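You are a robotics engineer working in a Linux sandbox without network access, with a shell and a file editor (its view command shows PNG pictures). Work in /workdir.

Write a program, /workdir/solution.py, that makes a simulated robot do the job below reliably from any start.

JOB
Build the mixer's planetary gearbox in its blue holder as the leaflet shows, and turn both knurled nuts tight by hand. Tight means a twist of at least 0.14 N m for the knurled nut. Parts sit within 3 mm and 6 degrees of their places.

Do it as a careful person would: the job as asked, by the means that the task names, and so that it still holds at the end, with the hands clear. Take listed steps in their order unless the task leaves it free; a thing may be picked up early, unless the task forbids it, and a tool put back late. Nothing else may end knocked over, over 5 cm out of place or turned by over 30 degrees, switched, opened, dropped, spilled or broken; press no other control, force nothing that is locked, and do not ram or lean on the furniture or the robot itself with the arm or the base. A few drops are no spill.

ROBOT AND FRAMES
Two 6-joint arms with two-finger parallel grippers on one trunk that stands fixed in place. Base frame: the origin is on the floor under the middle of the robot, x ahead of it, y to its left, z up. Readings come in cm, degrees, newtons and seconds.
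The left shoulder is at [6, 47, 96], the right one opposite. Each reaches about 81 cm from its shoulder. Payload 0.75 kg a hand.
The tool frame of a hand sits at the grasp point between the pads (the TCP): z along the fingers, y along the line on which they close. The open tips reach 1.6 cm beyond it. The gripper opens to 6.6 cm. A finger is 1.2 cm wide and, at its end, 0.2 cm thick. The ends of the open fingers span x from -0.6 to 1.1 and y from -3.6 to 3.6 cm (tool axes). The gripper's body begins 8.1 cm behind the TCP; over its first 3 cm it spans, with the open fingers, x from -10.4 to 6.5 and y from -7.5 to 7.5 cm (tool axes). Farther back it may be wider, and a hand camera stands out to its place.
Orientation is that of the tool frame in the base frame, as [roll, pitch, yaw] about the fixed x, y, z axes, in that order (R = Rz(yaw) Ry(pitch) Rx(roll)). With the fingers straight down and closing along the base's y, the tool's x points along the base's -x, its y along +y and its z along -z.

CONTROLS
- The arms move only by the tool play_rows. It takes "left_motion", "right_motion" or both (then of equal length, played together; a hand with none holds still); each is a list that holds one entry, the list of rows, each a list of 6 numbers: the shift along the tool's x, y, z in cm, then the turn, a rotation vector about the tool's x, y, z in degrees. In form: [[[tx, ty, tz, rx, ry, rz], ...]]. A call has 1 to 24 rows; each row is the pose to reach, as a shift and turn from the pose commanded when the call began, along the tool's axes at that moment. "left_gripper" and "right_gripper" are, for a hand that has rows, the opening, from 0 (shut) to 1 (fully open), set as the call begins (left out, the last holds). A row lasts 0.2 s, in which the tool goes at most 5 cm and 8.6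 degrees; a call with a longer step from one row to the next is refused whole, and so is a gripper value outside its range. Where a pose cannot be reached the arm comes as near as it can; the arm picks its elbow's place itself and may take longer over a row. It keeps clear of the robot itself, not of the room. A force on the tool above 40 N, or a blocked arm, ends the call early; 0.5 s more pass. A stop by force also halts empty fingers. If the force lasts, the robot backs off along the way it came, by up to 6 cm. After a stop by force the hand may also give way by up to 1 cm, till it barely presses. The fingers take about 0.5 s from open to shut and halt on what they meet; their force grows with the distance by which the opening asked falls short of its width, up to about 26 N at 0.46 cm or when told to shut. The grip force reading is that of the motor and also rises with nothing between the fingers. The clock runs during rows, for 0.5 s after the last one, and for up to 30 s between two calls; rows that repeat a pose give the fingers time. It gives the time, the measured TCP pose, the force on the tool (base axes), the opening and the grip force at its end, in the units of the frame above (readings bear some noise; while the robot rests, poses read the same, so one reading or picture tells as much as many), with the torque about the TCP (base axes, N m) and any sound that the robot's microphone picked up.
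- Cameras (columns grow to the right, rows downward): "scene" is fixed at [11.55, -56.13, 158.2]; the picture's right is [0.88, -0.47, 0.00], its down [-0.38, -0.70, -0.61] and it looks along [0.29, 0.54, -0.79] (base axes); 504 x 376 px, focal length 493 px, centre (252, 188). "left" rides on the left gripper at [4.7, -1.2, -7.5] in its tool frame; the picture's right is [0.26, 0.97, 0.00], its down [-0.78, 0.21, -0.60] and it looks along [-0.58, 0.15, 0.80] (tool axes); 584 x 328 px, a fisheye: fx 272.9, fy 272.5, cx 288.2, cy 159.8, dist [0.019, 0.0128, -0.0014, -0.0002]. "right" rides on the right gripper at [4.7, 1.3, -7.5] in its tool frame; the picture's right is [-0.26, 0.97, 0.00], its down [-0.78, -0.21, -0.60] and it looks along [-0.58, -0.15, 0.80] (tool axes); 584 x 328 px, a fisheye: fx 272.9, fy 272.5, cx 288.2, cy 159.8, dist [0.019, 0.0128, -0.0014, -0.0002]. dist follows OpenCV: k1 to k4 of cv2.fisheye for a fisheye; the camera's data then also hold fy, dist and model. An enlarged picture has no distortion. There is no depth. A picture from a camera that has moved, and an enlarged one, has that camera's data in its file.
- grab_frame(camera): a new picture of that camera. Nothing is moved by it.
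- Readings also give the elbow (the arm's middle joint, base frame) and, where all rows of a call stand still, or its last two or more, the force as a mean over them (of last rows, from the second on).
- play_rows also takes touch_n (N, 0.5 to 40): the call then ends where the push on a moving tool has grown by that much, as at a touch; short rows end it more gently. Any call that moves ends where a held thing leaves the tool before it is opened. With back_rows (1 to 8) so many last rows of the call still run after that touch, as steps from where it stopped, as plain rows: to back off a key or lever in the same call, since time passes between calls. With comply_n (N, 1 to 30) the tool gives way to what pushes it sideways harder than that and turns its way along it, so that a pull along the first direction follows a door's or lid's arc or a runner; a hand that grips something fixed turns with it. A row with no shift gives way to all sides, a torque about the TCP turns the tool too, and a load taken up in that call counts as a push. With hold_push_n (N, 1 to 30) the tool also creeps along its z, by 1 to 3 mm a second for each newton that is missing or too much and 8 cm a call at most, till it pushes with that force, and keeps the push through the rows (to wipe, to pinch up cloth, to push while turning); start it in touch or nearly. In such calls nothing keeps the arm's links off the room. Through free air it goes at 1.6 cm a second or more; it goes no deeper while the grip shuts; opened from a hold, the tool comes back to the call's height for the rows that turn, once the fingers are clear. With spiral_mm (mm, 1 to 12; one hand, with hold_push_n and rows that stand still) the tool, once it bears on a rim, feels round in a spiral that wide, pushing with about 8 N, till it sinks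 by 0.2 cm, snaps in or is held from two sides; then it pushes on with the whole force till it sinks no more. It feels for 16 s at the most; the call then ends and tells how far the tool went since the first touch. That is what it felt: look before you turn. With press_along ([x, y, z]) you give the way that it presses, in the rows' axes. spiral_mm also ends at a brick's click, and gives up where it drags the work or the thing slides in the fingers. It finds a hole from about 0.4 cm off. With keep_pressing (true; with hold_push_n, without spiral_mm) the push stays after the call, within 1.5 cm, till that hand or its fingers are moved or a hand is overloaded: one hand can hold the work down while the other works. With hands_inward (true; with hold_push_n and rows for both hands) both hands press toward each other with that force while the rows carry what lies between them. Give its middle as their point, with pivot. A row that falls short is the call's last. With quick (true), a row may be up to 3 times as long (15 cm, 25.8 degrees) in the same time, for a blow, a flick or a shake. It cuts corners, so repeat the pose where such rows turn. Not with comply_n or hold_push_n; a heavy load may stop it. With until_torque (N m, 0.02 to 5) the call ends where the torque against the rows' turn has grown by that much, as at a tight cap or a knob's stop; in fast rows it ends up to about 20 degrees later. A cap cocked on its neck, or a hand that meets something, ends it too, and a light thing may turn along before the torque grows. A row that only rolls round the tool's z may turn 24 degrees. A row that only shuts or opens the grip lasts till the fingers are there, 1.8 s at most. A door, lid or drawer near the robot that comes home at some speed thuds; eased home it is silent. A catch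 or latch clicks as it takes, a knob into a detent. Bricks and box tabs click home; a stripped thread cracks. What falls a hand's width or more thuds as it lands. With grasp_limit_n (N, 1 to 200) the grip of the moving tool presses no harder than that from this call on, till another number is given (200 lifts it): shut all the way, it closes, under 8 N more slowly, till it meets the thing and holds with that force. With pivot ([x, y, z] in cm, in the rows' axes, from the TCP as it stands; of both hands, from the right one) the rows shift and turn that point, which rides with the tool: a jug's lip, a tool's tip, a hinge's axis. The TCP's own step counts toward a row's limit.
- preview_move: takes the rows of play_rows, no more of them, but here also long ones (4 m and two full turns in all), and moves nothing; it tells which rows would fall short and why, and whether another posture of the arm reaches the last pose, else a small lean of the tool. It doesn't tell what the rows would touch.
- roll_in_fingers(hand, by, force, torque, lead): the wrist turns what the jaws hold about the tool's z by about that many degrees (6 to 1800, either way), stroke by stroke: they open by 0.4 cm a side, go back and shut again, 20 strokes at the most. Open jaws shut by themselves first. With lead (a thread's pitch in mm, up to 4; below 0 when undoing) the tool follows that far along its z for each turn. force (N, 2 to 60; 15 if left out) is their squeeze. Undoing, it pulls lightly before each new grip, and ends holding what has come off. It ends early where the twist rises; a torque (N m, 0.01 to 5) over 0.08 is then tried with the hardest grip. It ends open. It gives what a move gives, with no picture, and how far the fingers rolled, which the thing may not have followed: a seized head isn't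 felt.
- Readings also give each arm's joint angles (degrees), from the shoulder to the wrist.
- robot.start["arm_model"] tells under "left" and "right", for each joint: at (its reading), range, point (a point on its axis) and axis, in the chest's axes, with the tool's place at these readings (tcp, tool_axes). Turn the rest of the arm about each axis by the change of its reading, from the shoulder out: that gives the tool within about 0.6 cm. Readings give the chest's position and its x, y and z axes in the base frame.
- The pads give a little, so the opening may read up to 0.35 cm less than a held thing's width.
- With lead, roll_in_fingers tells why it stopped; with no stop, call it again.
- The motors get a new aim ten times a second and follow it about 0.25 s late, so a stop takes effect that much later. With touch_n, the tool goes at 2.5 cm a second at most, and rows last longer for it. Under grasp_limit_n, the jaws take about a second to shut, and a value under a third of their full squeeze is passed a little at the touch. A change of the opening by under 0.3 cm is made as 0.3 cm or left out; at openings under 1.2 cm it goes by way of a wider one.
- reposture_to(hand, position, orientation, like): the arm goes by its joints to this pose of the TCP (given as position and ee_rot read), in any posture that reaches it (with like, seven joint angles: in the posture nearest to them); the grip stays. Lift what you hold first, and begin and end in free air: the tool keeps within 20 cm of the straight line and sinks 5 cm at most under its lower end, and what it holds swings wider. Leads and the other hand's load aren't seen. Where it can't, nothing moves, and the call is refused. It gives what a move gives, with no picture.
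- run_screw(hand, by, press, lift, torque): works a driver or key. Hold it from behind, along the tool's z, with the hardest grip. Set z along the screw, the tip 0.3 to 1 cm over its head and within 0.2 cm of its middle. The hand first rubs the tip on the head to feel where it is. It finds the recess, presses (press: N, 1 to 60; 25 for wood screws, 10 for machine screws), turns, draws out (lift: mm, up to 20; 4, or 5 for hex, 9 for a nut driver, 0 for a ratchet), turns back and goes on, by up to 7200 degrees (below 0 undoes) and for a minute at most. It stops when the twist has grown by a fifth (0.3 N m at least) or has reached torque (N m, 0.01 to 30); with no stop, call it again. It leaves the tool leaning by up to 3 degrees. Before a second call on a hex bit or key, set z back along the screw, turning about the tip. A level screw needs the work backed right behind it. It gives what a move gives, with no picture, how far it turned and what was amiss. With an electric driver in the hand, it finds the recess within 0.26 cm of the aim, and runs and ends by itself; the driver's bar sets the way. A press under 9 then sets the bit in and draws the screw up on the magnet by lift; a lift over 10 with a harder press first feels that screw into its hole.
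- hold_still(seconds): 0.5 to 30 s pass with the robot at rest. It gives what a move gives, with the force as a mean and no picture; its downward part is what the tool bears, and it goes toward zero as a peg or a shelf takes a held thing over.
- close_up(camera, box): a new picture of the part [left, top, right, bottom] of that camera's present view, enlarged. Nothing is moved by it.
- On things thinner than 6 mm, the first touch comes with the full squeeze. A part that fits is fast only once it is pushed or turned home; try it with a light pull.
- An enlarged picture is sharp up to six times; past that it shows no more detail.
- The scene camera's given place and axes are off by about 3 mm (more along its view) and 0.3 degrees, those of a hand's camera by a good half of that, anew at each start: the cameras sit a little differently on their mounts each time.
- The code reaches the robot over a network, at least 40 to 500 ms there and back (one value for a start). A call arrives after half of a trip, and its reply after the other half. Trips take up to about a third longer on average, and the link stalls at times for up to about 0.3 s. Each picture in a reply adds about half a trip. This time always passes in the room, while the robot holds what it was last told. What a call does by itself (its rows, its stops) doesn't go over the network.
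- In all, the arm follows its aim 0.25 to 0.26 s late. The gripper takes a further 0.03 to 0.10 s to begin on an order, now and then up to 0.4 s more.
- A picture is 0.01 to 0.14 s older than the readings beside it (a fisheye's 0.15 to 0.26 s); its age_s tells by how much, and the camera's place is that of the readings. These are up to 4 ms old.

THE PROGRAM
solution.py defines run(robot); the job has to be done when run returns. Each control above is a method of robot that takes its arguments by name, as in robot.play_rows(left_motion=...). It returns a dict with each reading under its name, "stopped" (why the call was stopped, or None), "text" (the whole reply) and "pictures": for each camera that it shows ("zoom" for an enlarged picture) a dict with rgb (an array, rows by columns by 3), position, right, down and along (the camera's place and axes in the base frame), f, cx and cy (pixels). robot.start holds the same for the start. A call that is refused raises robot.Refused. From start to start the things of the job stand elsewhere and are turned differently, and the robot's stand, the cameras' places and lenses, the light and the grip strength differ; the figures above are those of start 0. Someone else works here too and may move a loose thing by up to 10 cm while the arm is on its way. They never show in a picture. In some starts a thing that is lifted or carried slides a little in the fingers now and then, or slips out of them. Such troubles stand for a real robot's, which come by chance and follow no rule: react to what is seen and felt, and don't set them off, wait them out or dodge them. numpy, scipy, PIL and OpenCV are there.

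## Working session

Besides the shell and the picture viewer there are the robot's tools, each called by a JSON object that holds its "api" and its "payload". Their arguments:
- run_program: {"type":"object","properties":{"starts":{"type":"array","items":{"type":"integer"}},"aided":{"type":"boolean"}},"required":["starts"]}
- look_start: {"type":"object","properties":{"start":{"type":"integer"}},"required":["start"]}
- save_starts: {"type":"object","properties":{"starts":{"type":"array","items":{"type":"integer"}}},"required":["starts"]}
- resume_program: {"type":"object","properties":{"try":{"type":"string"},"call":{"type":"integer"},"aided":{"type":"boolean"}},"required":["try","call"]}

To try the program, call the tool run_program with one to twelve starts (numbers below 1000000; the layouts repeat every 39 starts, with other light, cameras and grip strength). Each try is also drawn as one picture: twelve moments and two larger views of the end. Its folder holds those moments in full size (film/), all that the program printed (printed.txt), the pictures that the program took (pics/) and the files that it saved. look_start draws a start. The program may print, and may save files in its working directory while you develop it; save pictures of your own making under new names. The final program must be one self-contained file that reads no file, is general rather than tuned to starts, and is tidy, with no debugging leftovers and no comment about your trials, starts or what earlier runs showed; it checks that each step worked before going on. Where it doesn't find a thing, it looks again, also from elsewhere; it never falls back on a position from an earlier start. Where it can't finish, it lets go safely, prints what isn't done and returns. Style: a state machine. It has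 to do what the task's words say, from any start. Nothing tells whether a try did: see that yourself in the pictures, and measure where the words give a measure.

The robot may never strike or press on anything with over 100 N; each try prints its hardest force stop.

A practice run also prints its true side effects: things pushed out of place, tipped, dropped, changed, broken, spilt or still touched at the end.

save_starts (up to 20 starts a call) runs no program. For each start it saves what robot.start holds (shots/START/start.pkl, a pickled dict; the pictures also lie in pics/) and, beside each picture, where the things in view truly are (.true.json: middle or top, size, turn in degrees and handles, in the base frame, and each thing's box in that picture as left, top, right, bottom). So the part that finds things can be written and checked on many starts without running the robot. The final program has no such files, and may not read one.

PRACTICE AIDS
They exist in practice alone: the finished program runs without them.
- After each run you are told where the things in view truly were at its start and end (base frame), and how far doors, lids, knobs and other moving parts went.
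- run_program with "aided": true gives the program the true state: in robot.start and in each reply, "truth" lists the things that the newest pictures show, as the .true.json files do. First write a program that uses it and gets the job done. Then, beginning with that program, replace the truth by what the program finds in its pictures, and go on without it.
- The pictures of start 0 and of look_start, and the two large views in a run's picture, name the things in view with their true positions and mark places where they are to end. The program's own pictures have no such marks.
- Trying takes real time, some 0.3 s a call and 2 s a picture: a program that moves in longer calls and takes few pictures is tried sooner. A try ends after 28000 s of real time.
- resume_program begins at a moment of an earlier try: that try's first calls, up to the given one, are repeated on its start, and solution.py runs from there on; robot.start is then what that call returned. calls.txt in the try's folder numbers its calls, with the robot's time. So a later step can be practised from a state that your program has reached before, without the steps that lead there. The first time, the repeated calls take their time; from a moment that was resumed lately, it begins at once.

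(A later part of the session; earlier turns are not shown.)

```bash
cd /workdir; wc -l src/*.py; cat mk; cat src/h_job.py
```

```text
   118 src/a_geom.py
   138 src/b_shape.py
   279 src/c_view.py
   197 src/d_parts.py
   287 src/e_arm.py
   373 src/f_world.py
   166 src/g_see.py
   138 src/g_sort.py
   646 src/h_job.py
  2342 total
#!/bin/sh
# mk [dev modules]   (R=run:call resumes from that checkpoint)
cd /workdir; (for f in src/*.py; do cat $f; printf '\n\n'; done; for f in "$@"; do cat dev/$f.py; done
if [ -n "$R" ]; then python3 - <<P
import glob,base64
r,c='$R'.split(':'); f=glob.glob('runs/%s*/state_%04d.pkl'%(r,int(c)))[0]
print('RESUME=%r'%base64.b64encode(open(f,'rb').read()))
P
fi; [ -n "$U" ] && echo "UPTO=$U") > solution.py; python3 -m py_compile solution.py
# ----------------------------------------------------------------------------------------------
# The job.
# ----------------------------------------------------------------------------------------------


@dataclass
class Step:
    kind: Kind
    host: int | None  # the step whose part carries this one
    place: tuple  # in the host's frame
    entry: float  # the height over its seat at which it first meets the gearbox
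    release: float  # the height at which the fingers have to let go


STEPS = [
    Step(HOUSING, None, (0, 0, 2.4), 1.2, 0),
    Step(LARGE_BEARING, 0, (0, 0, 1.7), 0.9, 0.5),
    Step(OUTPUT_CARRIER, 0, (0, 0, -1.6), 4.2, 0.3),
    *(Step(STEEL_PLANET, 2, (*at, 4.85), 1.15, 0.7) for at in pin_places(4)),
    Step(TALL_RING, 0, (0, 0, 2.6), 4.9, 0),
    Step(BLACK_CARRIER, 2, (0, 0, 4.9), 1.15, 0.2),
    *(Step(BRONZE_PLANET, 8, (*at, 1.77), 0.83, 0.3) for at in pin_places(3)),
    Step(SHORT_RING, 0, (0, 0, 4.6), 2.9, 0),
    Step(PINION, 8, (0, 0, 1.77), 0.9, 0),
    Step(COVER, 0, (0, 0, 6.0), 2.85, 0),
    Step(SMALL_BEARING, 14, (0, 0, 0.88), 1.95, 0.55),
    *(Step(NUT, 0, (*at, 6.8), 0.72, 0.5) for at in STUDS),
]
PITCH = 0.08
RUN_DOWN = 2100  # how far a nut turns before it nears its seat
TIGHT = 0.14  # N m
STATIONS = [(5, -15), (9, -30), (-10, -30), (-11, -11), (-11, 9), (4, 8), (9, 29), (-9, 27)]
STANDS = [(28, 25, 0), (22, 30, 35), (22, 30, -35), (22, 5, 0), (21, -20, 30), (19, -35, 20), (19, -30, -25)]
PATIENCE = 8  # setbacks in one step


class State(enum.Enum):
    (FIND_HOLDER, CALIBRATE, SURVEY, SEARCH, CHOOSE, PICK, INSERT, SET_DOWN, CHECK, SCREW, TIGHTEN,
     NEXT_STEP, RECOVER, GIVE_UP, FINISH, END) = range(16)


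class Job:
    """A state machine: each state is the method of its name, and returns the next state."""

    def __init__(self, robot):
        self.robot = robot
        self.arms = [Arm(robot, name) for name in ("left", "right")]
        self.scene = SceneCamera(robot)
        self.world = None
        self.arm = None  # the one at work; the other is parked
        self.plan = None
        self.grip = None  # the held part's pose in the tool's frame
        self.built = []
        self.stroke = None
        self.turned = 0  # by how much the step's nut has been turned
        self.failed = []  # the step's plans that did not work
        self.failed_strokes = []
        self.setbacks = 0
        self.last_seen = None  # where a part went missing
        self.doubts = []
        self.state = self.interrupted = State.FIND_HOLDER

    def run(self):
        while self.state is not State.END:
            try:
                self.state = getattr(self, self.state.name.lower())()
            except (Trouble, self.robot.Refused) as trouble:
                print(f"{self.state.name.lower()}: {trouble}")
                self.setbacks += 1
                if self.state is State.FINISH:
                    self.state = State.END
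                elif self.state is State.GIVE_UP:
                    self.state = State.FINISH
                elif self.world is None or self.setbacks > PATIENCE + 2:
                    self.state = State.GIVE_UP
                elif self.state is not State.RECOVER:
                    self.interrupted, self.state = self.state, State.RECOVER

    @property
    def step(self):
        return STEPS[len(self.built)]

    @property
    def seat(self):
        base = self.world.holder if self.step.host is None else self.built[self.step.host].frame
        return pose(carry(base, self.step.place), yaw=yaw_of(base))

    @property
    def rest(self):
        """Where the step's part should now be, once it is let go."""
        left = max(0, self.step.release - PITCH * self.turned / 360) if self.step.kind is NUT else 0
        return shifted(self.seat, UP * left)

    def lacking(self):
        needed = collections.Counter(step.kind for step in STEPS)
        return needed - collections.Counter(thing.kind for thing in self.world.things)

    # Moving about ------------------------------------------------------------------------------

    def go(self, arm, target):
        """Travel with what the arm holds, or else with open fingers."""
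        if self.arm not in (None, arm):
            self.park(self.arm)
        self.arm, arm.correction = arm, np.eye(4)
        if self.grip is None:
            arm.asked = FULL_OPENING
            travel(arm, target, self.world.foot, **{arm.name + "_gripper": 1.0})
        else:
            travel(arm, target, self.world.foot, self.plan.thing.kind.grip + 0.5)

    def park(self, arm):
        arm.correction = np.eye(4)
        travel(arm, pose(arm.chain.shoulder + (24, 0, 8), DOWN), self.world.foot if self.world else 99)

    # Getting to know the bench -----------------------------------------------------------------

    def find_holder(self):
        holder = seek_holder(self.scene, 0.01)
        for arm in self.arms:
            self.park(arm)
        if holder is None:
            holder = seek_holder(self.scene, 0.01)
        for arm in self.arms:
            if holder is None:
                travel(arm, pose((32, arm.chain.shoulder[1] / 5, BENCH + 28), about_y(-45) @ DOWN), 99)
                holder = seek_holder(arm, 3)
                self.park(arm)
        if holder is None:
            raise Trouble("the blue holder is not to be seen")
        self.world = World(holder)
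        return State.CALIBRATE

    def calibrate(self):
        """Look at the holder from several stands with each arm, and at the arm's own fingers."""
        world, seen, sights = self.world, self.world.holder, []
        for arm in self.arms:
            glimpses, before = [], len(sights)
            for distance, lean, turned in STANDS:
                target = find_viewpoint(world, arm, world.holder[:3, 3] + 2 * UP, distance, lean, turned)
                if target is None:
                    continue
                self.go(arm, target)
                doubt = 1 if len(sights) > before else 2.2
                view = arm.look(world.holder[:3, 3] + 2 * UP, 5 + 4 * doubt)
                found = fit_holder(view, world.holder, spread_of(doubt, 2 * doubt), 2.6 * doubt)
                if found.match > 0.55:
                    sights.append((arm, arm.angles, inverse(view.frame) @ found.motion @ world.holder))
                    world.holder = solve_offsets(self.arms, sights, seen)
                if not glimpses or (len(glimpses) == 1 and lean < -25):
                    glimpses.append(arm.look_at_fingers())
            if len(sights) < before + 3:
                raise Trouble(f"the {arm.name} camera does not make out the holder")
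            match, motion = fit_fingers(glimpses)
            note("fingers", match, motion[:3, 3], len(sights))
            if match > 0.5:
                arm.mount = inverse(motion) @ arm.mount
            world.holder = solve_offsets(self.arms, sights, seen)
            note(arm.offsets, world.holder[:3, 3], yaw_of(world.holder))
        self.world = World(world.holder)
        return State.SURVEY

    def look_round(self, point, fresh, lean=-20, turned=0, missed=()):
        """Look at the bench round a point, and closely at whatever is not among the fresh things."""
        world = self.world
        arm = self.arms[int(point[1] < world.holder[1, 3] / 2)]
        target = find_viewpoint(world, arm, point, 30, lean, turned)
        if target is None:
            return
        self.go(arm, target)
        wide = arm.look_wide()
        world.note_bench(wide)
        world.things = [thing for thing in world.things if thing.fitted or not vanished(wide, thing)]
        find_block(world, wide)
        tried = length(wide.grid[1] - point) > 13
        for _ in range(16):
            known = [thing for thing in world.things if thing.fitted or thing.kind is BLOCK] + fresh
            patches = [patch for patch in unexplained(world, wide, known, 0.7, 0.6) if tried[patch].mean() < 0.6]
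            if not patches:
                break
            places = wide.on_level(wide.grid[0][patches[0]], BENCH + 1)
            middle = (places.min(0) + places.max(0)) / 2
            radius = np.clip(length(places - middle).max() + 2 + 1.5 * (OUTPUT_CARRIER in missed), 5, 9)
            fresh += take_stock(world, arm.look(middle, radius), missed)
            tried |= patches[0] | (length(wide.grid[1] - middle) < 3)

    def survey(self):
        fresh = []
        for ahead, left in STATIONS:
            self.look_round(self.world.holder[:3, 3] + (ahead, left, 0), fresh)
        return State.SEARCH

    def search(self):
        """Look again for what is lacking: first where it was last, then everywhere from other sides."""
        points = [self.world.holder[:3, 3] + (ahead, left, 0) for ahead, left in [(0, 0), *STATIONS]]
        if self.last_seen is not None:
            points = sorted([self.last_seen, *points], key=lambda point: length(point - self.last_seen))
        for lean, turned in ((-20, 0), (0, 35), (-30, -35)):
            fresh = []
            for point in points:
                if not self.lacking():
                    return State.CHOOSE
                note("lacking", [kind.name for kind in self.lacking()])
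                self.look_round(point, fresh, lean, turned, self.lacking())
        if any(thing.kind is self.step.kind for thing in self.world.loose()):
            return State.CHOOSE
        print(f"The {self.step.kind.name} is not to be found.")
        return State.GIVE_UP

    # Choosing what to move ---------------------------------------------------------------------

    def choose(self):
        """Plan to fit the step's part; if that cannot be done at once, to move it or another part."""
        world, arms, kind = self.world, self.arms, self.step.kind
        wanted = [thing for thing in world.loose() if thing.kind is kind]
        wanted = [thing for thing in wanted if world.in_holder(thing)] or wanted
        if not wanted:
            return State.SEARCH
        others = [thing for thing in world.loose() if thing not in wanted]
        near = sorted((thing for thing in others if not thing.set_aside),
                      key=lambda thing: length(thing.middle - wanted[0].middle))[:3]

        def plans():
            yield from (plan_aside(world, arms, thing, self.failed)
                        for thing in others if world.hinders(thing, wanted))
            yield cheapest(self.plan_fitting(thing, thing.frame) for thing in wanted)
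            self.setbacks += 1
            if self.setbacks < PATIENCE:
                yield plan_aside(world, arms, wanted[0], self.failed, onward=self.plan_fitting)
                yield from (plan_aside(world, arms, thing, self.failed) for thing in near)

        self.plan = next(filter(None, plans()), None)
        if self.plan is None:
            world.things = [thing for thing in world.things if thing not in wanted]
            raise Trouble(f"there is no way to bring the {kind.name} to its place")
        return State.PICK

    def plan_fitting(self, thing, start):
        goal = shifted(self.seat, UP * self.step.release)
        plan = plan_transfer(self.world, self.arms, thing, start, goal, self.step.entry + 3, self.failed)
        return plan and replace(plan, fits=True)

    def next_step(self):
        self.plan.thing.fitted = True
        self.built.append(self.plan.thing)
        self.plan, self.failed, self.failed_strokes, self.setbacks, self.turned = None, [], [], 0, 0
        return State.FINISH if len(self.built) == len(STEPS) else State.CHOOSE

    # Taking a part -----------------------------------------------------------------------------

    def locate(self, search):
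        """Look at the loose part; correct where it lies and how the arm stands to the bench."""
        arm, thing, kind = self.arm, self.plan.thing, self.plan.thing.kind
        view = arm.look(thing.middle, kind.size * 0.6 + search + 0.6)
        others = [(*body, 0.05) for body in self.world.bodies(thing)]
        spread = resting_spread(kind, thing.frame, search, 0.4)
        match, frame = fit_part(view, kind, thing.frame, spread, others, search)
        note("locate", kind.name, match, gap(frame, thing.frame))
        if (match < kind.least_match(frame) - 0.05
                or not view.has_colour(kind.colour, kind.shape, frame, others, strict=False)):
            raise Trouble(f"the {kind.name} is not where it was")
        level = frame if tipped(frame) else tilted_to(frame, tilt_of(thing.frame), kind.middle(frame))
        sunk = kind.heights(thing.frame)[0] - kind.heights(level)[0]
        # A picture tells the distance of a small part less surely than the arm knows its height.
        ray = unit(kind.middle(frame) - view.eye) * np.clip((3.3 / kind.width) ** 2, 0.5, 2.5)
        along = ray * ray[2] * sunk / (1 + ray[2] ** 2)
        thing.frame = shifted(level, np.r_[along[:2], sunk])
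        arm.correct(shifted(frame, along) @ inverse(thing.frame), view)

    def pick(self):
        plan = self.plan
        arm, thing, kind = plan.arm, plan.thing, plan.thing.kind
        note("==", kind.name, arm.name, plan.lean, plan.pick_yaw, plan.place_yaw, plan.cost, "" if plan.fits else "ASIDE", thing.middle, tilt_of(thing.frame))

        def target(height=0.0):
            return shifted(tool_for(kind, thing.frame, plan.lean, plan.pick_yaw), UP * height)

        tool = target()
        above = kind.heights(thing.frame)[1] - carry(tool, TIP_CORNERS)[:, 2].min() + 2.5
        back = -unit(tool[:3, 2] * (1, 1, 0)) * above * max(0, math.tan(lean_of(tool) * RAD) - 0.2)
        self.go(arm, shifted(target(above), back))
        self.locate(1.7)
        arm.grip(open_for(kind))
        near = min(1.2, above - 2)
        arm.glide(arm.line(arm.tool, target(above - 1.7)) + arm.line(target(above - 1.7), target(near)), 0.5)
        self.locate(0.4)
        arm.settle(target(0.5), within=0.12)
        arm.settle(target(0.06), within=0.1, under=0.1)
        arm.grip(0, 12)
        arm.grip(0)
        note("opening", arm.opening, arm.miss(target(), PINCH))
        if not arm.holds(kind):
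            raise Trouble(f"the fingers did not shut on the {kind.name}")
        self.grip = squared(inverse(arm.tool) @ thing.frame, kind)
        arm.rise(5, 0.5)
        self.check_grip(self.look_at_held())
        return State.INSERT if plan.fits else State.SET_DOWN
< truncated lines 317-361 >
...turn view

    def carrying_to(self, goal, height):
        """The tool's pose that holds the part so high over its goal."""
        plan, kind = self.plan, self.plan.thing.kind
        turned = yaw_of(inverse(goal) @ tool_for(kind, goal, plan.lean, plan.place_yaw) @ self.grip)
        turned = 180 * round(turned / 180) if kind.eared else turned
        return shifted(goal, UP * height) @ pose(yaw=turned) @ inverse(self.grip)

    def lower(self):
        """Feed the held part down. Where it is held up at the entry, feel round under a light push."""
        arm, step = self.arm, self.step
        free, touches, held_at, height = [arm.force[2]], 0, np.inf, np.inf
        trace = []
        for count in range(80):
            guided = height < step.entry - 0.35  # then it is the gripped end that has to be steered
            point = carry(self.grip, UP * step.kind.grip * guided)
            miss = arm.miss(self.carrying_to(self.seat, step.release), point)
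            height, aside = step.release - miss[2], length(miss[:2])
            push, inside = arm.force[2] - np.median(free), height < step.entry - 0.5
            trace.append("%.2f/%.2f/%.0f" % (height - step.entry, aside, push))
            if height < held_at - 0.25:
                touches, held_at = 0, height
            nearly = -miss[2] < min(0.25, (step.entry - step.release) / 3)
            if miss[2] > -0.06 or touches > (2 if nearly else 4 if step.kind is NUT else 8 if inside else 26):
                break
            if push > (4.5 if inside and not nearly else 2.5) and height < step.entry + 0.3:
                touches += 1
                if touches > 3 and not inside:
                    miss[:2] += heading(55.0 * touches)[:2] * min(0.2, 0.02 + 0.012 * touches)
                miss[2] = np.clip((push - (7 if inside else 5)) / 25, -0.08, 0.15)
            elif height > step.entry - 0.15:
                miss[2] = -np.clip(height - step.entry - 0.1, 0.2 if aside < 0.08 + count / 300 else 0.02, 0.3)
            else:
                miss[2] = max(miss[2] - 0.05, -0.4)
                miss[:2] *= max(0, 1 - 0.05 / aside)
            if height > step.entry + 0.15:
                free.append(arm.force[2])
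            arm.approach(miss, point, 0.55 if guided else 0.8)
        note("down", *trace, "left", height - step.release)
        if push > 2.5:
            arm.relax()
        if height < step.entry - 0.35 and step.kind in (BLACK_CARRIER, BRONZE_PLANET):
            self.centre_carrier()

    def centre_carrier(self):
        """The black carrier floats between the planets, and the next ring only goes over it while it
        is on the axis. Bring it there by the part in the fingers."""
        floating, foot = self.built[8:], self.grip[:3, 3]
        if floating:
            move(floating, pose((self.built[0].frame - floating[0].frame)[:3, 3] * (1, 1, 0)))
        aside = self.arm.miss(self.carrying_to(self.seat, 0), foot)[:3] * (1, 1, 0)
        note("centre", aside)
        self.arm.settle(shifted(self.arm.tool, aside), foot, 0.06)

    def insert(self):
        arm, step, kind, entry = self.arm, self.step, self.step.kind, self.step.entry

        def target(height):
            return self.carrying_to(self.seat, height)

        def watch(search=0.0):
            self.check_grip(self.sight_gearbox(entry, search))
            miss = arm.miss(target(0), self.grip[:3, 3])
            note("seen", miss, "over entry", -miss[2] - entry)
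            return -miss[2], length(miss[:2]), length(miss[3:5])

        def home(height, aside, tilt, tried):
            if kind is NUT:
                return height < entry + 0.1 and aside < 0.09 + 0.02 * tried
            if kind.eared and tilt > 6:  # on one stud only
                return False
            return (height < step.release + (0.3 if aside < 0.07 else 0.15)
                    or height < entry - (2 if tried < 2 else 0.35))

        self.go(arm, target(max(entry + 1.5, BENCH + 10.5 - self.seat[2, 3] - kind.grip)))
        height = watch(1.0)[0]
        if height > entry + 1.7:
            arm.glide(arm.line(arm.tool, target(height)) + arm.line(target(height), target(entry + 1.2)), 0.4)
        for tried in range(4):
            arm.settle(target(entry + 0.6), self.grip[:3, 3], 0.12)
            watch()
            self.lower()
            if home(*watch(), tried):
                self.let_go(target(self.rest[2, 3] - self.seat[2, 3]) @ self.grip)
                return State.CHECK
            show_truth(kind)
            arm.slide(target(entry + 0.9), 0.2)
        raise Trouble(f"the {kind.name} does not go in")

    def let_go(self, resting):
        """Open as far as there is room, and rise."""
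        arm, thing, kind = self.arm, self.plan.thing, self.plan.thing.kind
        points = self.world.obstacles(resting[:3, 3] + UP * kind.grip, thing)
        widths = [width for width in np.linspace(open_for(kind), kind.width + 0.5, 4)
                  if self.world.clearance(shifted(arm.tool, UP * 0.2), width, points) > 0.1]
        thing.frame, self.grip = resting, None
        arm.grip(max(widths, default=kind.width + 0.5))
        arm.rise(max(3, max(kind.heights(resting)[1] + 3, BENCH + 12) - arm.tool[2, 3]), 0.4)
        arm.grip(FULL_OPENING)

    def see_seated(self, view):
        """The step's part's pose if the view shows it in its place, else None."""
        thing, kind = self.plan.thing, self.step.kind
        others = [(*body, 0.02) for body in self.world.bodies(thing)]
        start = pose(self.rest[:3, 3], yaw=yaw_of(thing.frame))
        spread, play = resting_spread(kind, start, 0.1, 0.3), 0.4 if kind is NUT else 0.22
        match, frame = fit_part(view, kind, start, spread, others)
        if match < 0.5:
            match, frame = fit_part(view, kind, start, spread, others, play)
        miss = frame[:3, 3] - start[:3, 3]
        note("placed", match, gap(frame, start))
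        if match < 0.5 or length(miss[:2]) > play or abs(miss[2]) > 0.45:
            return None
        thing.frame = pose(start[:3, 3] + np.clip(miss, -0.06, 0.06) * (0.5, 0.5, 0), yaw=yaw_of(frame))
        return frame

    def check(self):
        """See that the part sits in its place; if one view leaves a doubt, look from other sides."""
        world, thing, kind, views = self.world, self.plan.thing, self.step.kind, []
        thing.frame = pose(self.rest[:3, 3], yaw=yaw_of(thing.frame))
        for stand in (None, (-25, 0), (5, 40), (5, -40)):
            target = stand and find_viewpoint(world, self.arm, carry(self.seat, UP * kind.height), 18, *stand)
            if target is not None:
                self.go(self.arm, target)
            with contextlib.suppress(Trouble):
                views.append(self.sight_gearbox(kind.grip, 1.0 if stand else 0.0))
                if self.see_seated(views[-1]) is not None:
                    return State.SCREW if kind is NUT else State.NEXT_STEP
        if not views:
            raise Trouble("the gearbox is not to be made out")
        others = [(*body, 0.02) for body in world.bodies(thing)]
        match, frame = fit_caught(views[1:] or views, kind, thing.frame, self.step.entry, others)
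        note("caught", match, gap(frame, thing.frame))
        print(f"check: the {kind.name} does not sit in its place")
        self.failed.append(self.plan)
        self.plan, self.turned, self.setbacks = None, 0, self.setbacks + 1
        if match > 0.5:
            thing.frame = frame
        else:
            world.things.remove(thing)
            self.last_seen = world.holder[:3, 3]
        return State.SEARCH if self.setbacks < PATIENCE else State.GIVE_UP

    def set_down(self):
        """Put the held part on the bench, feeling for it."""
        arm, plan, kind = self.arm, self.plan, self.plan.thing.kind
        self.go(arm, self.carrying_to(plan.goal, 3))
        self.follow_grip(self.look_at_held())
        arm.slide(self.carrying_to(plan.goal, 1.5), 0.4)
        arm.settle(self.carrying_to(plan.goal, 1.2), self.grip[:3, 3], 0.3)
        free = [arm.force[2]]
        trace = []
        for _ in range(30):
            miss = arm.miss(self.carrying_to(plan.goal, -1), self.grip[:3, 3])
            trace.append("%.2f/%.0f" % (-1 - miss[2], arm.force[2]))
            if miss[2] > 0 or (miss[2] > -1.7 and arm.force[2] > np.median(free[:4]) + 4):
                break
            free.append(arm.force[2])
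            arm.approach(np.r_[0, 0, -0.2, miss[3:]], self.grip[:3, 3])
        note("set down", *trace)
        arm.relax()
        resting = arm.tool @ self.grip
        if kind.reversible or not tipped(resting):
            resting = tilted_to(resting, 0, resting[:3, 3])
        self.let_go(shifted(resting, -UP * self.world.drop(kind, resting)))
        self.locate(0.8)
        self.plan, plan.thing.set_aside = None, True
        return State.CHOOSE

    # Turning a nut -----------------------------------------------------------------------------

    def watch_nut(self, search=0.0):
        """Correct how the arm stands to the nut. Returns the nut's height over its seat."""
        self.sight_gearbox(1, search)
        view = self.arm.look(NUT.middle(self.rest), 2.2)
        frame = self.see_seated(view)
        nut_truth(self, self.turned)
        if frame is None:
            raise Trouble("the nut is not where it should be on its stud")
        seen = on_same_ray(view, NUT, frame, NUT.middle(self.rest)[2])
        self.arm.correct(pose(0.7 * (seen - self.rest)[:3, 3]), view)
        return frame[2, 3] - self.seat[2, 3]

    def reach_nut(self, spans, depth, opening):
        """Plan a stroke, and bring the open fingers round the nut. Returns its height."""
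        stroke = self.stroke = plan_stroke(self.world, self.arms, self.plan.thing, self.seat,
                                           spans, depth, opening, self.failed_strokes)
        note("strokes", stroke.arm.name, stroke.lean, stroke.first, stroke.span)
        self.go(stroke.arm, stroke.tool(self.rest, height=3 + depth))
        self.watch_nut(1.0)
        self.arm.grip(opening)
        self.arm.slide(stroke.tool(self.rest, height=1.3 + depth), 0.4)
        height = self.watch_nut()
        self.arm.settle(stroke.tool(self.rest), under=0.2)
        return height

    def turn_nut(self, force=200):
        """One stroke, there and back. Returns the twist at its end."""
        arm, stroke = self.arm, self.stroke
        arm.settle(stroke.tool(self.rest), within=0.15, under=0.2)
        if force:
            arm.grip(0, force)
            if not arm.holds(NUT):
                raise Trouble("the fingers did not shut on the nut")
        stroke.play(self.rest, 0, 1)
        twist, miss = arm.torque[2], arm.miss(stroke.tool(self.rest, 1), PINCH)
        note("stroke", self.turned, force, arm.torque, arm.force, arm.opening, miss, stroke.drift)
        if force:
            arm.grip(stroke.opening)
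            self.turned += stroke.span
            if self.turned < RUN_DOWN:
                stroke.drift[:2] -= 0.5 * miss[:2]
        stroke.play(self.rest, 1, 0)
        return twist

    def screw(self):
        """Run the nut down its stud in long strokes."""
        if self.turned + 120 <= RUN_DOWN:
            began, height = self.turned, self.reach_nut(range(30, 121, 10), 0, 3.2)
            for count in range((RUN_DOWN - began) // self.stroke.span):
                self.turn_nut(200 if count else 12)
                if count % 5 == 1:
                    self.watch_nut()
            if height - self.watch_nut() < PITCH * (self.turned - began) / 360 - 0.25:
                self.turned = began
                raise Trouble("the nut does not come down")
            self.arm.rise(3, 0.3)
        return State.TIGHTEN

    def tighten(self):
        """Go on in short strokes with a low, hard grip, till the fingers have slipped on the nut
        several times under a twist that is tight. The first strokes, with open fingers, tell what
        twist the arm's own friction shows."""
        self.reach_nut([30], 0.45, 2.8)
        idle = np.median([self.turn_nut(0) for _ in range(3)])
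        slips = []
        for count in range(45):
            twist = self.turn_nut() - idle
            if twist > 0.06:
                slips.append(twist)
            if len(slips) >= 7 and np.percentile(slips[-7:], 70) >= TIGHT or len(slips) == 20:
                break
            if count % 6 == 5:
                self.watch_nut()
        note("tight", idle, np.array(slips))
        if len(slips) < 7:
            raise Trouble("the nut does not get tight")
        if max(slips) < TIGHT:
            self.doubts.append(f"a nut took only about {max(slips):.2f} N m before the fingers slipped")
        self.arm.rise(3.5, 0.3)
        self.watch_nut(0.6)
        return State.NEXT_STEP

    # When things go wrong ----------------------------------------------------------------------

    def recover(self):
        """Get the hand free, and find out where things stand."""
        world, arm, plan, state = self.world, self.arm, self.plan, self.interrupted
        if arm:
            arm.send([arm.aim])
        if plan and self.grip is not None and arm.opening > 0.4:
            self.failed.append(plan)
            arm.rise(2 + self.step.entry, 0.2)
            self.plan = plan_aside(world, [arm], plan.thing, self.failed, plan) or plan
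            return State.GIVE_UP if self.plan is plan else State.SET_DOWN
        self.grip = None
        if arm:
            if arm.asked == 0:
                arm.grip(arm.opening + 0.8)
            arm.rise(max(2, BENCH + 13 - arm.tool[2, 3]), 0.3)
        if self.setbacks >= PATIENCE:
            return State.GIVE_UP
        if plan is None:
            return state
        if state in (State.SCREW, State.TIGHTEN):
            self.failed_strokes.append(self.stroke or plan)
            return State.CHECK
        self.failed.append(plan)
        if state is State.CHECK or (state is State.INSERT and length((arm.tool - self.seat)[:2, 3]) < 6):
            return State.CHECK
        world.things.remove(plan.thing)
        self.plan, self.last_seen = None, np.r_[arm.tool[:2, 3], BENCH]
        return State.SEARCH

    def give_up(self):
        """Leave what is still in the hand on whatever lies under it."""
        arm = self.arm
        if self.grip is not None:
            with contextlib.suppress(Trouble):
                arm.slide(shifted(arm.tool, UP * (BENCH + 1 - arm.tool[2, 3])), 0.2, touch_n=6)
            self.grip = None
            arm.grip(arm.opening + 1)
            arm.rise(8, 0.3)
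        return State.FINISH

    def finish(self):
        undone = [step.kind.name for step in STEPS[len(self.built):]] + self.doubts
        print("Not done: " + ", ".join(undone) if undone else "The gearbox is built and its nuts are tight.")
        if self.arm:
            self.park(self.arm)
        return State.END


def run(robot):
    Job(robot).run()
```

```bash
cd /workdir; sed -n 283,335p src/h_job.py; cat src/g_see.py src/g_sort.py
```

```text
        near = min(1.2, above - 2)
        arm.glide(arm.line(arm.tool, target(above - 1.7)) + arm.line(target(above - 1.7), target(near)), 0.5)
        self.locate(0.4)
        arm.settle(target(0.5), within=0.12)
        arm.settle(target(0.06), within=0.1, under=0.1)
        arm.grip(0, 12)
        arm.grip(0)
        note("opening", arm.opening, arm.miss(target(), PINCH))
        if not arm.holds(kind):
            raise Trouble(f"the fingers did not shut on the {kind.name}")
        self.grip = squared(inverse(arm.tool) @ thing.frame, kind)
        arm.rise(5, 0.5)
        self.check_grip(self.look_at_held())
        return State.INSERT if plan.fits else State.SET_DOWN

    def look_at_held(self):
        kind = self.plan.thing.kind
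        return self.arm.look(kind.middle(self.arm.tool @ self.grip), kind.size * 0.55 + 0.8)

    def follow_grip(self, view):
        """Follow the part in the fingers: by a little, or by more if it has clearly slid."""
        arm, thing, kind = self.arm, self.plan.thing, self.plan.thing.kind
        held = arm.tool @ self.grip
        spread = spread_of([0.1, 0.1, 0.03], 0.2)
        spread[3:, 3:] += 9 * bool(kind.period) * np.outer(held[:3, 2], held[:3, 2])
        match, frame = refine([view], kind, held, spread, reach=0.15)
        slid = refine([view], kind, held, spread_of(0.3, [4, 4, 6]), search=0.7)
        if max(match, slid[0]) < 0.55 or slid[0] > match + 0.08:
            slid = best([slid, fit_slid(view, kind, held, arm.tool)])
        note("grip", match, gap(frame, held), *(("SLID", slid[0], gap(slid[1], held)) if slid[0] > match + 0.08 else ()))
        if slid[0] > match + 0.08:
            match, frame = slid
        if match > 0.4:
            thing.frame, self.grip = frame, inverse(arm.tool) @ frame
        return match > 0.4

    def check_grip(self, view):
        if not (self.arm.holds(self.plan.thing.kind) and self.follow_grip(view)):
            raise Trouble(f"the {self.plan.thing.kind.name} is not in the fingers as it should be")

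    # Putting it in -----------------------------------------------------------------------------

    def sight_gearbox(self, height, search=0.0):
        """Look at the gearbox; correct how the arm stands to it, and how its parts have turned. Once
        the arm knows about where it stands, a poor match, as of a tilted gearbox, changes nothing."""
        arm, thing = self.arm, self.plan.thing
        point = self.seat[:3, 3] + UP * height
        view = arm.look(point, 5.5)
        in_front = [(thing.kind.shape, thing.frame if self.grip is None else arm.tool @ self.grip, 0.08)]
        for reach in (search, search + 1):
            match, motion, frames = fit_gearbox(view, self.world.holder, self.built, in_front, point, reach)
            if match > (0.3 if search else 0.42):
                arm.correct(motion, view)
# ----------------------------------------------------------------------------------------------
# Finding the holder, and learning from it how the arms and cameras lie off their readings.
# ----------------------------------------------------------------------------------------------


class SceneCamera:
    def __init__(self, robot):
        self.robot = robot
        self.lens = View(robot.start["pictures"]["scene"])

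    def look_wide(self):
        return View(self.robot.grab_frame(camera="scene")["pictures"]["scene"], bench=self.lens.bench)

    def look(self, point, radius):
        box = self.lens.box_round(point, radius)
        return View(self.robot.close_up(camera="scene", box=box)["pictures"]["zoom"], bench=self.lens.bench)


def blobs(mask, least):
    count, labels, stats, middles = cv2.connectedComponentsWithStats(mask.astype(np.uint8))
    return [(labels == k, middles[k]) for k in range(1, count) if stats[k, 4] >= least]


def holder_guesses(view):
    """Places on the bench where something blue of about the holder's size lies."""
    guesses = []
    for mask, middle in blobs(view.colours["blue"], 40):
        place = view.on_level(middle, BENCH + 1.5)
        if 15 < mask.sum() / view.scale(place) ** 2 < 200 and abs(place[1]) < 30 and place[0] < 66:
            guesses.append(pose([*place[:2], BENCH]))
    return guesses


def fit_holder(view, frame, spread, search):
    first = fit([view], [(HOLDER, frame)], frame[:3, 3], spread, search=search, reach=0.6, grain=0.12)
    frame = first.motion @ frame
    second = fit([view], [(HOLDER, frame)], frame[:3, 3], spread, reach=0.25)
    second.motion = second.motion @ first.motion
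    return second


def seek_holder(camera, tilt):
    """The holder's pose as seen by a camera whose own tilt is known so well, or None."""
    for guess in holder_guesses(camera.look_wide()):
        view = camera.look(guess[:3, 3] + 2 * UP, 9)
        found = fit_holder(view, guess, spread_of([3, 3, tilt], [tilt, tilt, 2 + tilt]), 5)
        if found.match > 0.55:
            return pose([*(found.motion @ guess)[:2, 3], BENCH], yaw=yaw_of(found.motion))
    return None


def solve_offsets(arms, sights, seen):
    """Joint offsets of the arms, and the holder's pose, from sights of it: each the arm, its
    angles and the holder's pose in its camera's frame."""
    def holder_of(values):
        return pose(seen[:3, 3] + values[:3], yaw=yaw_of(seen) + values[3])

    def misses(values):
        offsets = dict(zip(arms, values[4:].reshape(-1, 6)))
        found = [values[:4] / (0.5, 0.5, 0.05, 0.4), values[4:] / 3]
        for arm, angles, holder in sights:
            believed = arm.chain.forward(angles + offsets[arm]) @ arm.mount @ holder
            found.append(gap(believed, holder_of(values)) / np.repeat([0.2, 0.4], 3))
        return np.concatenate(found)

    values = least_squares(misses, np.zeros(4 + 6 * len(arms)), loss="soft_l1").x
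    for arm, offsets in zip(arms, values[4:].reshape(-1, 6)):
        arm.offsets = offsets
    return holder_of(values)


def fit_fingers(views):
    """Where the open fingers are in views that are placed in the tool's frame."""
    def tried(share):
        start = pose(share * (views[0].eye - PINCH))
        found = fit(views, [(fingers(FULL_OPENING), start)], np.zeros(3), spread_of(0.25, 0.01),
                    search=0.6, reach=0.25)
        return found.match, found.motion @ start

    return best(map(tried, np.linspace(-0.06, 0.06, 5)))


def move(things, motion):
    for thing in things:
        thing.frame = motion @ thing.frame


def find_turn(view, group, parts, others, angles, doubt, reach):
    """The motion by which a group among the parts has turned about its axis, tried from these angles."""
    pivot, spread = group[0].frame[:3, 3], spread_of([0.03, 0.03, 0.002], [0.01, 0.01, doubt])
    others = others + [(*thing.body, 0.02) for thing in parts if thing not in group]

    def tried(angle):
        start = nudge(np.r_[0, 0, 0, 0, 0, angle], pivot)
        bodies = [(thing.kind.shape, start @ thing.frame) for thing in group]
        found = fit([view], bodies, pivot, spread, others, reach=reach)
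        return (found.match - 0.25) * found.count - 6 * (angle != 0), found.motion @ start

    match, motion = best(map(tried, angles))
    note("turned", group[0].kind.name, match, gap(motion @ group[0].frame, group[0].frame))
    return motion


def fit_gearbox(view, holder, built, in_front, point, search):
    """How well the gearbox matches a view, the motion by which it appears moved, and its parts'
    poses. It has some play in its holder, and the carrier on top turns freely with its planets."""
    motion, parts = np.eye(4), [replace(thing) for thing in built]
    casing = [thing for thing in parts if thing.kind.eared]
    carriers = [[thing for thing in parts[carrier:] if not thing.kind.eared]
                for carrier, covered in ((2, 7), (8, 13)) if carrier < len(parts) <= covered]
    for search in (search, 0):
        bodies = [(HOLDER, motion @ holder)] + [thing.body for thing in parts]
        found = fit([view], bodies, point, spread_of(0.4, 0.7), in_front, search, 0.25)
        note("gearbox", found.match, found.count, gap(found.motion @ pose(point), pose(point)))
        motion = found.motion @ motion
        move(parts, found.motion)
        others = [*in_front, (HOLDER, motion @ holder, 0)]
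        if casing:
            move(parts, find_turn(view, casing, parts, others, (0, -3, 3), 1, 0.15))
        for group in carriers:
            move(group, find_turn(view, group, parts, others, range(-40, 41, 8), 3, 0.12))
        if found.match > 0.5:
            break
    return found.match, motion, [inverse(motion) @ thing.frame for thing in parts]


def resting_spread(kind, frame, shift, rise):
    """How far off a part may be that lies about so on something."""
    spread = spread_of([shift, shift, rise], [2.5, 2.5, 4] if tipped(frame) else 0.4)
    spread[3:, 3:] += 16 * bool(kind.period) * np.outer(frame[:3, 2], frame[:3, 2])
    return spread


def best(tries):
    return max(tries, key=lambda entry: entry[0])


def refine(views, kind, frame, spread, others=(), search=0.0, reach=0.2):
    found = fit(views, [(kind.shape, frame)], kind.middle(frame), spread, others, search, reach, 0.05)
    return found.match, found.motion @ frame


def fit_part(view, kind, frame, spread, others=(), search=0.0):
    """A part's best match and pose near a frame. Its teeth and its close-lying rims are easily
    taken one for another, so the fit starts from several turns and distances."""
    _, frame = best(refine([view], kind, frame @ pose(yaw=angle), spread, others, search)
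                    for angle in kind.phases)
    to_eye = view.eye - carry(frame, UP * kind.height)
    return best(refine([view], kind, shifted(frame, share * to_eye), spread, others, reach=0.06)
                for share in (-0.025, 0, 0.025))


def fit_slid(view, kind, frame, tool):
    """The best match and pose of a part that may have slid and tilted between the pads."""
    pinch, spread = carry(tool, PINCH), spread_of(0.25, 3)
    return best(refine([view], kind, nudge(np.r_[-UP * sunk, tool[:3, 1] * tilt], pinch) @ frame, spread, search=0.7)
                for sunk, tilt in itertools.product((-0.4, 0, 0.4, 0.8), (0, -7, 7, -15, 15)))


def fit_caught(views, kind, seat, entry, others):
    """The best match and pose of a part that may be caught anywhere on the way to its seat."""
    tilts = [np.zeros(3), *(heading(np.arange(6) * 60.0) * 12)]
    starts = [shifted(nudge(np.r_[0, 0, 0, tilt], kind.middle(seat)) @ seat, UP * height)
              for tilt in tilts for height in np.arange(0, entry + 0.7, 0.4)]
    _, frame = best(refine(views, kind, start, spread_of(0.4, 4), others, 1.5) for start in starts)
    return best(refine(views, kind, frame @ pose(yaw=angle), spread_of(0.2, 3), others) for angle in kind.phases)
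# ----------------------------------------------------------------------------------------------
# Telling what lies on the bench.
# ----------------------------------------------------------------------------------------------


def unexplained(world, view, known, grow, thinnest):
    """Patches of the view's grid, largest first, that show neither the bench nor a known thing."""
    pixels, places = view.grid
    shows = {name: mask[pixels[..., 1], pixels[..., 0]] for name, mask in view.colours.items()}
    mask = ~shows["green"] & ~shows["blue"] & world.on_bench(places)
    mask[mask] = view.sees(places[mask], [(world.leaflets, np.eye(4), 0.3),
                                          *((shape, frame, 0.2) for shape, frame, _ in view.blockers)])
    for thing in known:
        if thing.kind is BLOCK:
            mask &= ~(view.covered_by(*thing.body, 0.7) & shows["bronze"])
        else:
            mask &= ~view.covered_by(*thing.body, grow)
    area = (view.scale(view.on_level(view.size / 2, BENCH)) / pixels[0, 1, 0]) ** 2
    width = 2 * int(thinnest * area ** 0.5 / 2) + 1
    mask = cv2.morphologyEx(mask.astype(np.uint8), cv2.MORPH_OPEN, np.ones((width, width)))
    return sorted((patch for patch, _ in blobs(mask, 0.3 * area)), key=np.sum, reverse=True)


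def on_same_ray(view, kind, frame, level, shift=0):
    """The frame moved till the part's middle is on this level and appears shifted by so many pixels."""
    middle = kind.middle(frame)
    return shifted(frame, view.on_level(view.project(middle) + shift, level) - middle)


def rested(world, view, kind, frame):
    """The pose that looks the same in the view and rests on what lies under it."""
    if tipped(frame):
        for _ in range(2):
            frame = on_same_ray(view, kind, frame, kind.middle(frame)[2] - world.drop(kind, frame))
        return frame
    for level in BENCH + np.array([2.72, 2.0, 1.2, 0.9, 0.7, 0.6, 0]):
        place = view.on_level(view.project(kind.middle(frame)), level + kind.height / 2)
        if world.support(kind, place)[1] > level - 0.05:
            break
    return pose([*place[:2], level], yaw=yaw_of(frame))


def search_for(world, view, kind, tilt, place, reach, others):
    """The poses near a place in which the edges of a kind with this tilt lie best on the view's."""
    def laid(angle):
        frame = pose(rotation=about_z(angle) @ about_y(tilt))
        return shifted(frame, np.r_[(place - kind.middle(frame))[:2], BENCH - kind.heights(frame)[0]])

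    def tried(frame, reach, grain=0.06):
        shift, score = view.best_shift([(kind.shape, frame)], reach, others, grain)
        return score, on_same_ray(view, kind, frame, kind.middle(frame)[2], shift)

    turns = np.arange(3) * kind.period / 3 if kind.period else [0]
    if tilt:
        tries = [tried(laid(angle), reach, 0.12) for angle in range(0, 360, 6)]
        peaks = [now for last, now, following in zip(tries[-1:] + tries, tries, tries[1:] + tries)
                 if now[0] >= max(last[0], following[0])]
        starts = sorted(peaks, key=lambda entry: -entry[0])[:3]
    else:
        starts = [best(tried(laid(angle), reach) for angle in turns)]
    if kind.period > 30:
        turns = np.arange(0, kind.period, 5 if kind.eared else 10)
    for _, frame in starts:
        frame = rested(world, view, kind, frame)
        score, frame = best(tried(frame @ pose(yaw=angle), 0.25 if kind.period > 30 else 0.6) for angle in turns)
        if score > (0.13 if tilt else 0.2):
            yield rested(world, view, kind, frame)


def weigh(view, kind, frame, others):
    """Fit a part near a frame. Returns the length of edge that speaks for it, its match and pose."""
    match, frame = fit_part(view, kind, frame, resting_spread(kind, frame, 0.3, 0.3), others)
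    if (match < kind.least_match(frame) or view.sees(carry(frame, kind.shape.skin)).mean() < 0.75
            or not view.has_colour(kind.colour, kind.shape, frame, others, not tipped(frame))):
        return 0.0, match, frame
    edges = len(view.edges([(kind.shape, frame)], others)[0]) * kind.shape.spacing
    return (match + 0.05 - kind.least_match(frame)) * math.sqrt(edges), match, frame


def identify(world, view, patch, others, seen, missed):
    """The new part that best explains a patch of the view, or None. Missed kinds may have tipped over."""
    pixels = view.grid[0][patch]
    span = 2 * cv2.minEnclosingCircle(view.grid[1][patch][:, :2].astype(np.float32))[1]
    tries = [(0, 0, None)]
    for kind, tilt in [(kind, 0) for kind in PARTS] + [(kind, tilt) for kind in missed for tilt in kind.lying]:
        shown = view.colours[kind.colour][pixels[:, 1], pixels[:, 0]] if kind.colour != "steel" else [1]
        if span > 0.7 * (min(kind.size, 5) if tilt else kind.width) and np.mean(shown) > 0.03:
            place = view.on_level(pixels.mean(0), BENCH + (1 if tilt else min(kind.grip + 0.5, kind.height)))
            reach = min(4, abs(span - kind.width) / 2 + 1 + bool(tilt))
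            for frame in search_for(world, view, kind, tilt, place, reach, others):
                evidence, match, frame = weigh(view, kind, frame, others)
                if all(length(kind.middle(frame) - other.middle) > 1 for other in seen):
                    tries.append((evidence, match, Thing(kind, frame)))
    note("  ident", "%.1f" % span, *("%s:%.0f/%.2f/%.2f" % (t[2].kind.name, tilt_of(t[2].frame), t[1], t[0]) for t in sorted(tries, key=lambda t: (-t[0], -t[1]))[:3] if t[1]))
    return best(tries)[2]


def find_block(world, view):
    pixels, places = view.grid
    wood = view.colours["bronze"] & world.on_bench(places)
    wood[wood] = view.sees(places[wood], [(world.leaflets, np.eye(4), 0.3)])
    for patch, _ in blobs(ndimage.binary_opening(wood, iterations=3), 1500):
        top = view.on_level(pixels[patch], BENCH + BLOCK.height)[:, :2].astype(np.float32)
        middle, (first, second), angle = cv2.minAreaRect(top)
        frame = pose([*middle, BENCH], yaw=angle + 90 * (first > second))
        found = fit([view], [(BLOCK.shape, frame)], frame[:3, 3], spread_of([3, 3, 0.01], [0.01, 0.01, 3]),
                    search=6, reach=0.8, grain=0.15)
        note("block", found.match, found.count, max(first, second))
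        if max(first, second) > 6 and found.match > 0.5 and found.count > 110:
            world.enter(Thing(BLOCK, found.motion @ frame))


def vanished(view, thing):
    """Whether a view shows bare bench where a loose thing was."""
    covered = view.covered_by(*thing.body)
    return view.sees(thing.middle[None])[0] and covered.any() and view.colours["green"][covered].mean() > 0.9


def take_stock(world, view, missed):
    """Bring the world's loose things up to date with an enlarged view. Returns those seen in it."""
    known = [thing for thing in world.things if thing.fitted or thing.kind is BLOCK]
    seen, failed = [], np.zeros(view.grid[1].shape[:2], bool)
    for _ in range(10):
        patches = [patch for patch in unexplained(world, view, known + seen, 0.12, 0.2) if not failed[patch].all()]
        if not patches:
            break
        others = [(*body, 0.05) for body in world.gearbox()] + [
            (thing.kind.shape, shifted(thing.frame, 1.5 * unit(view.eye - thing.middle)), 0.12)
            for thing in seen if thing.kind.height > 2.5]
        thing = identify(world, view, patches[0], others, seen, missed)
        if thing is None:
            failed |= patches[0]
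        else:
            seen.append(thing)
            world.enter(Thing(thing.kind, rested(world, view, thing.kind, thing.frame)))
    for thing in seen:
        world.enter(Thing(thing.kind, rested(world, view, thing.kind, thing.frame)))
    return seen
```

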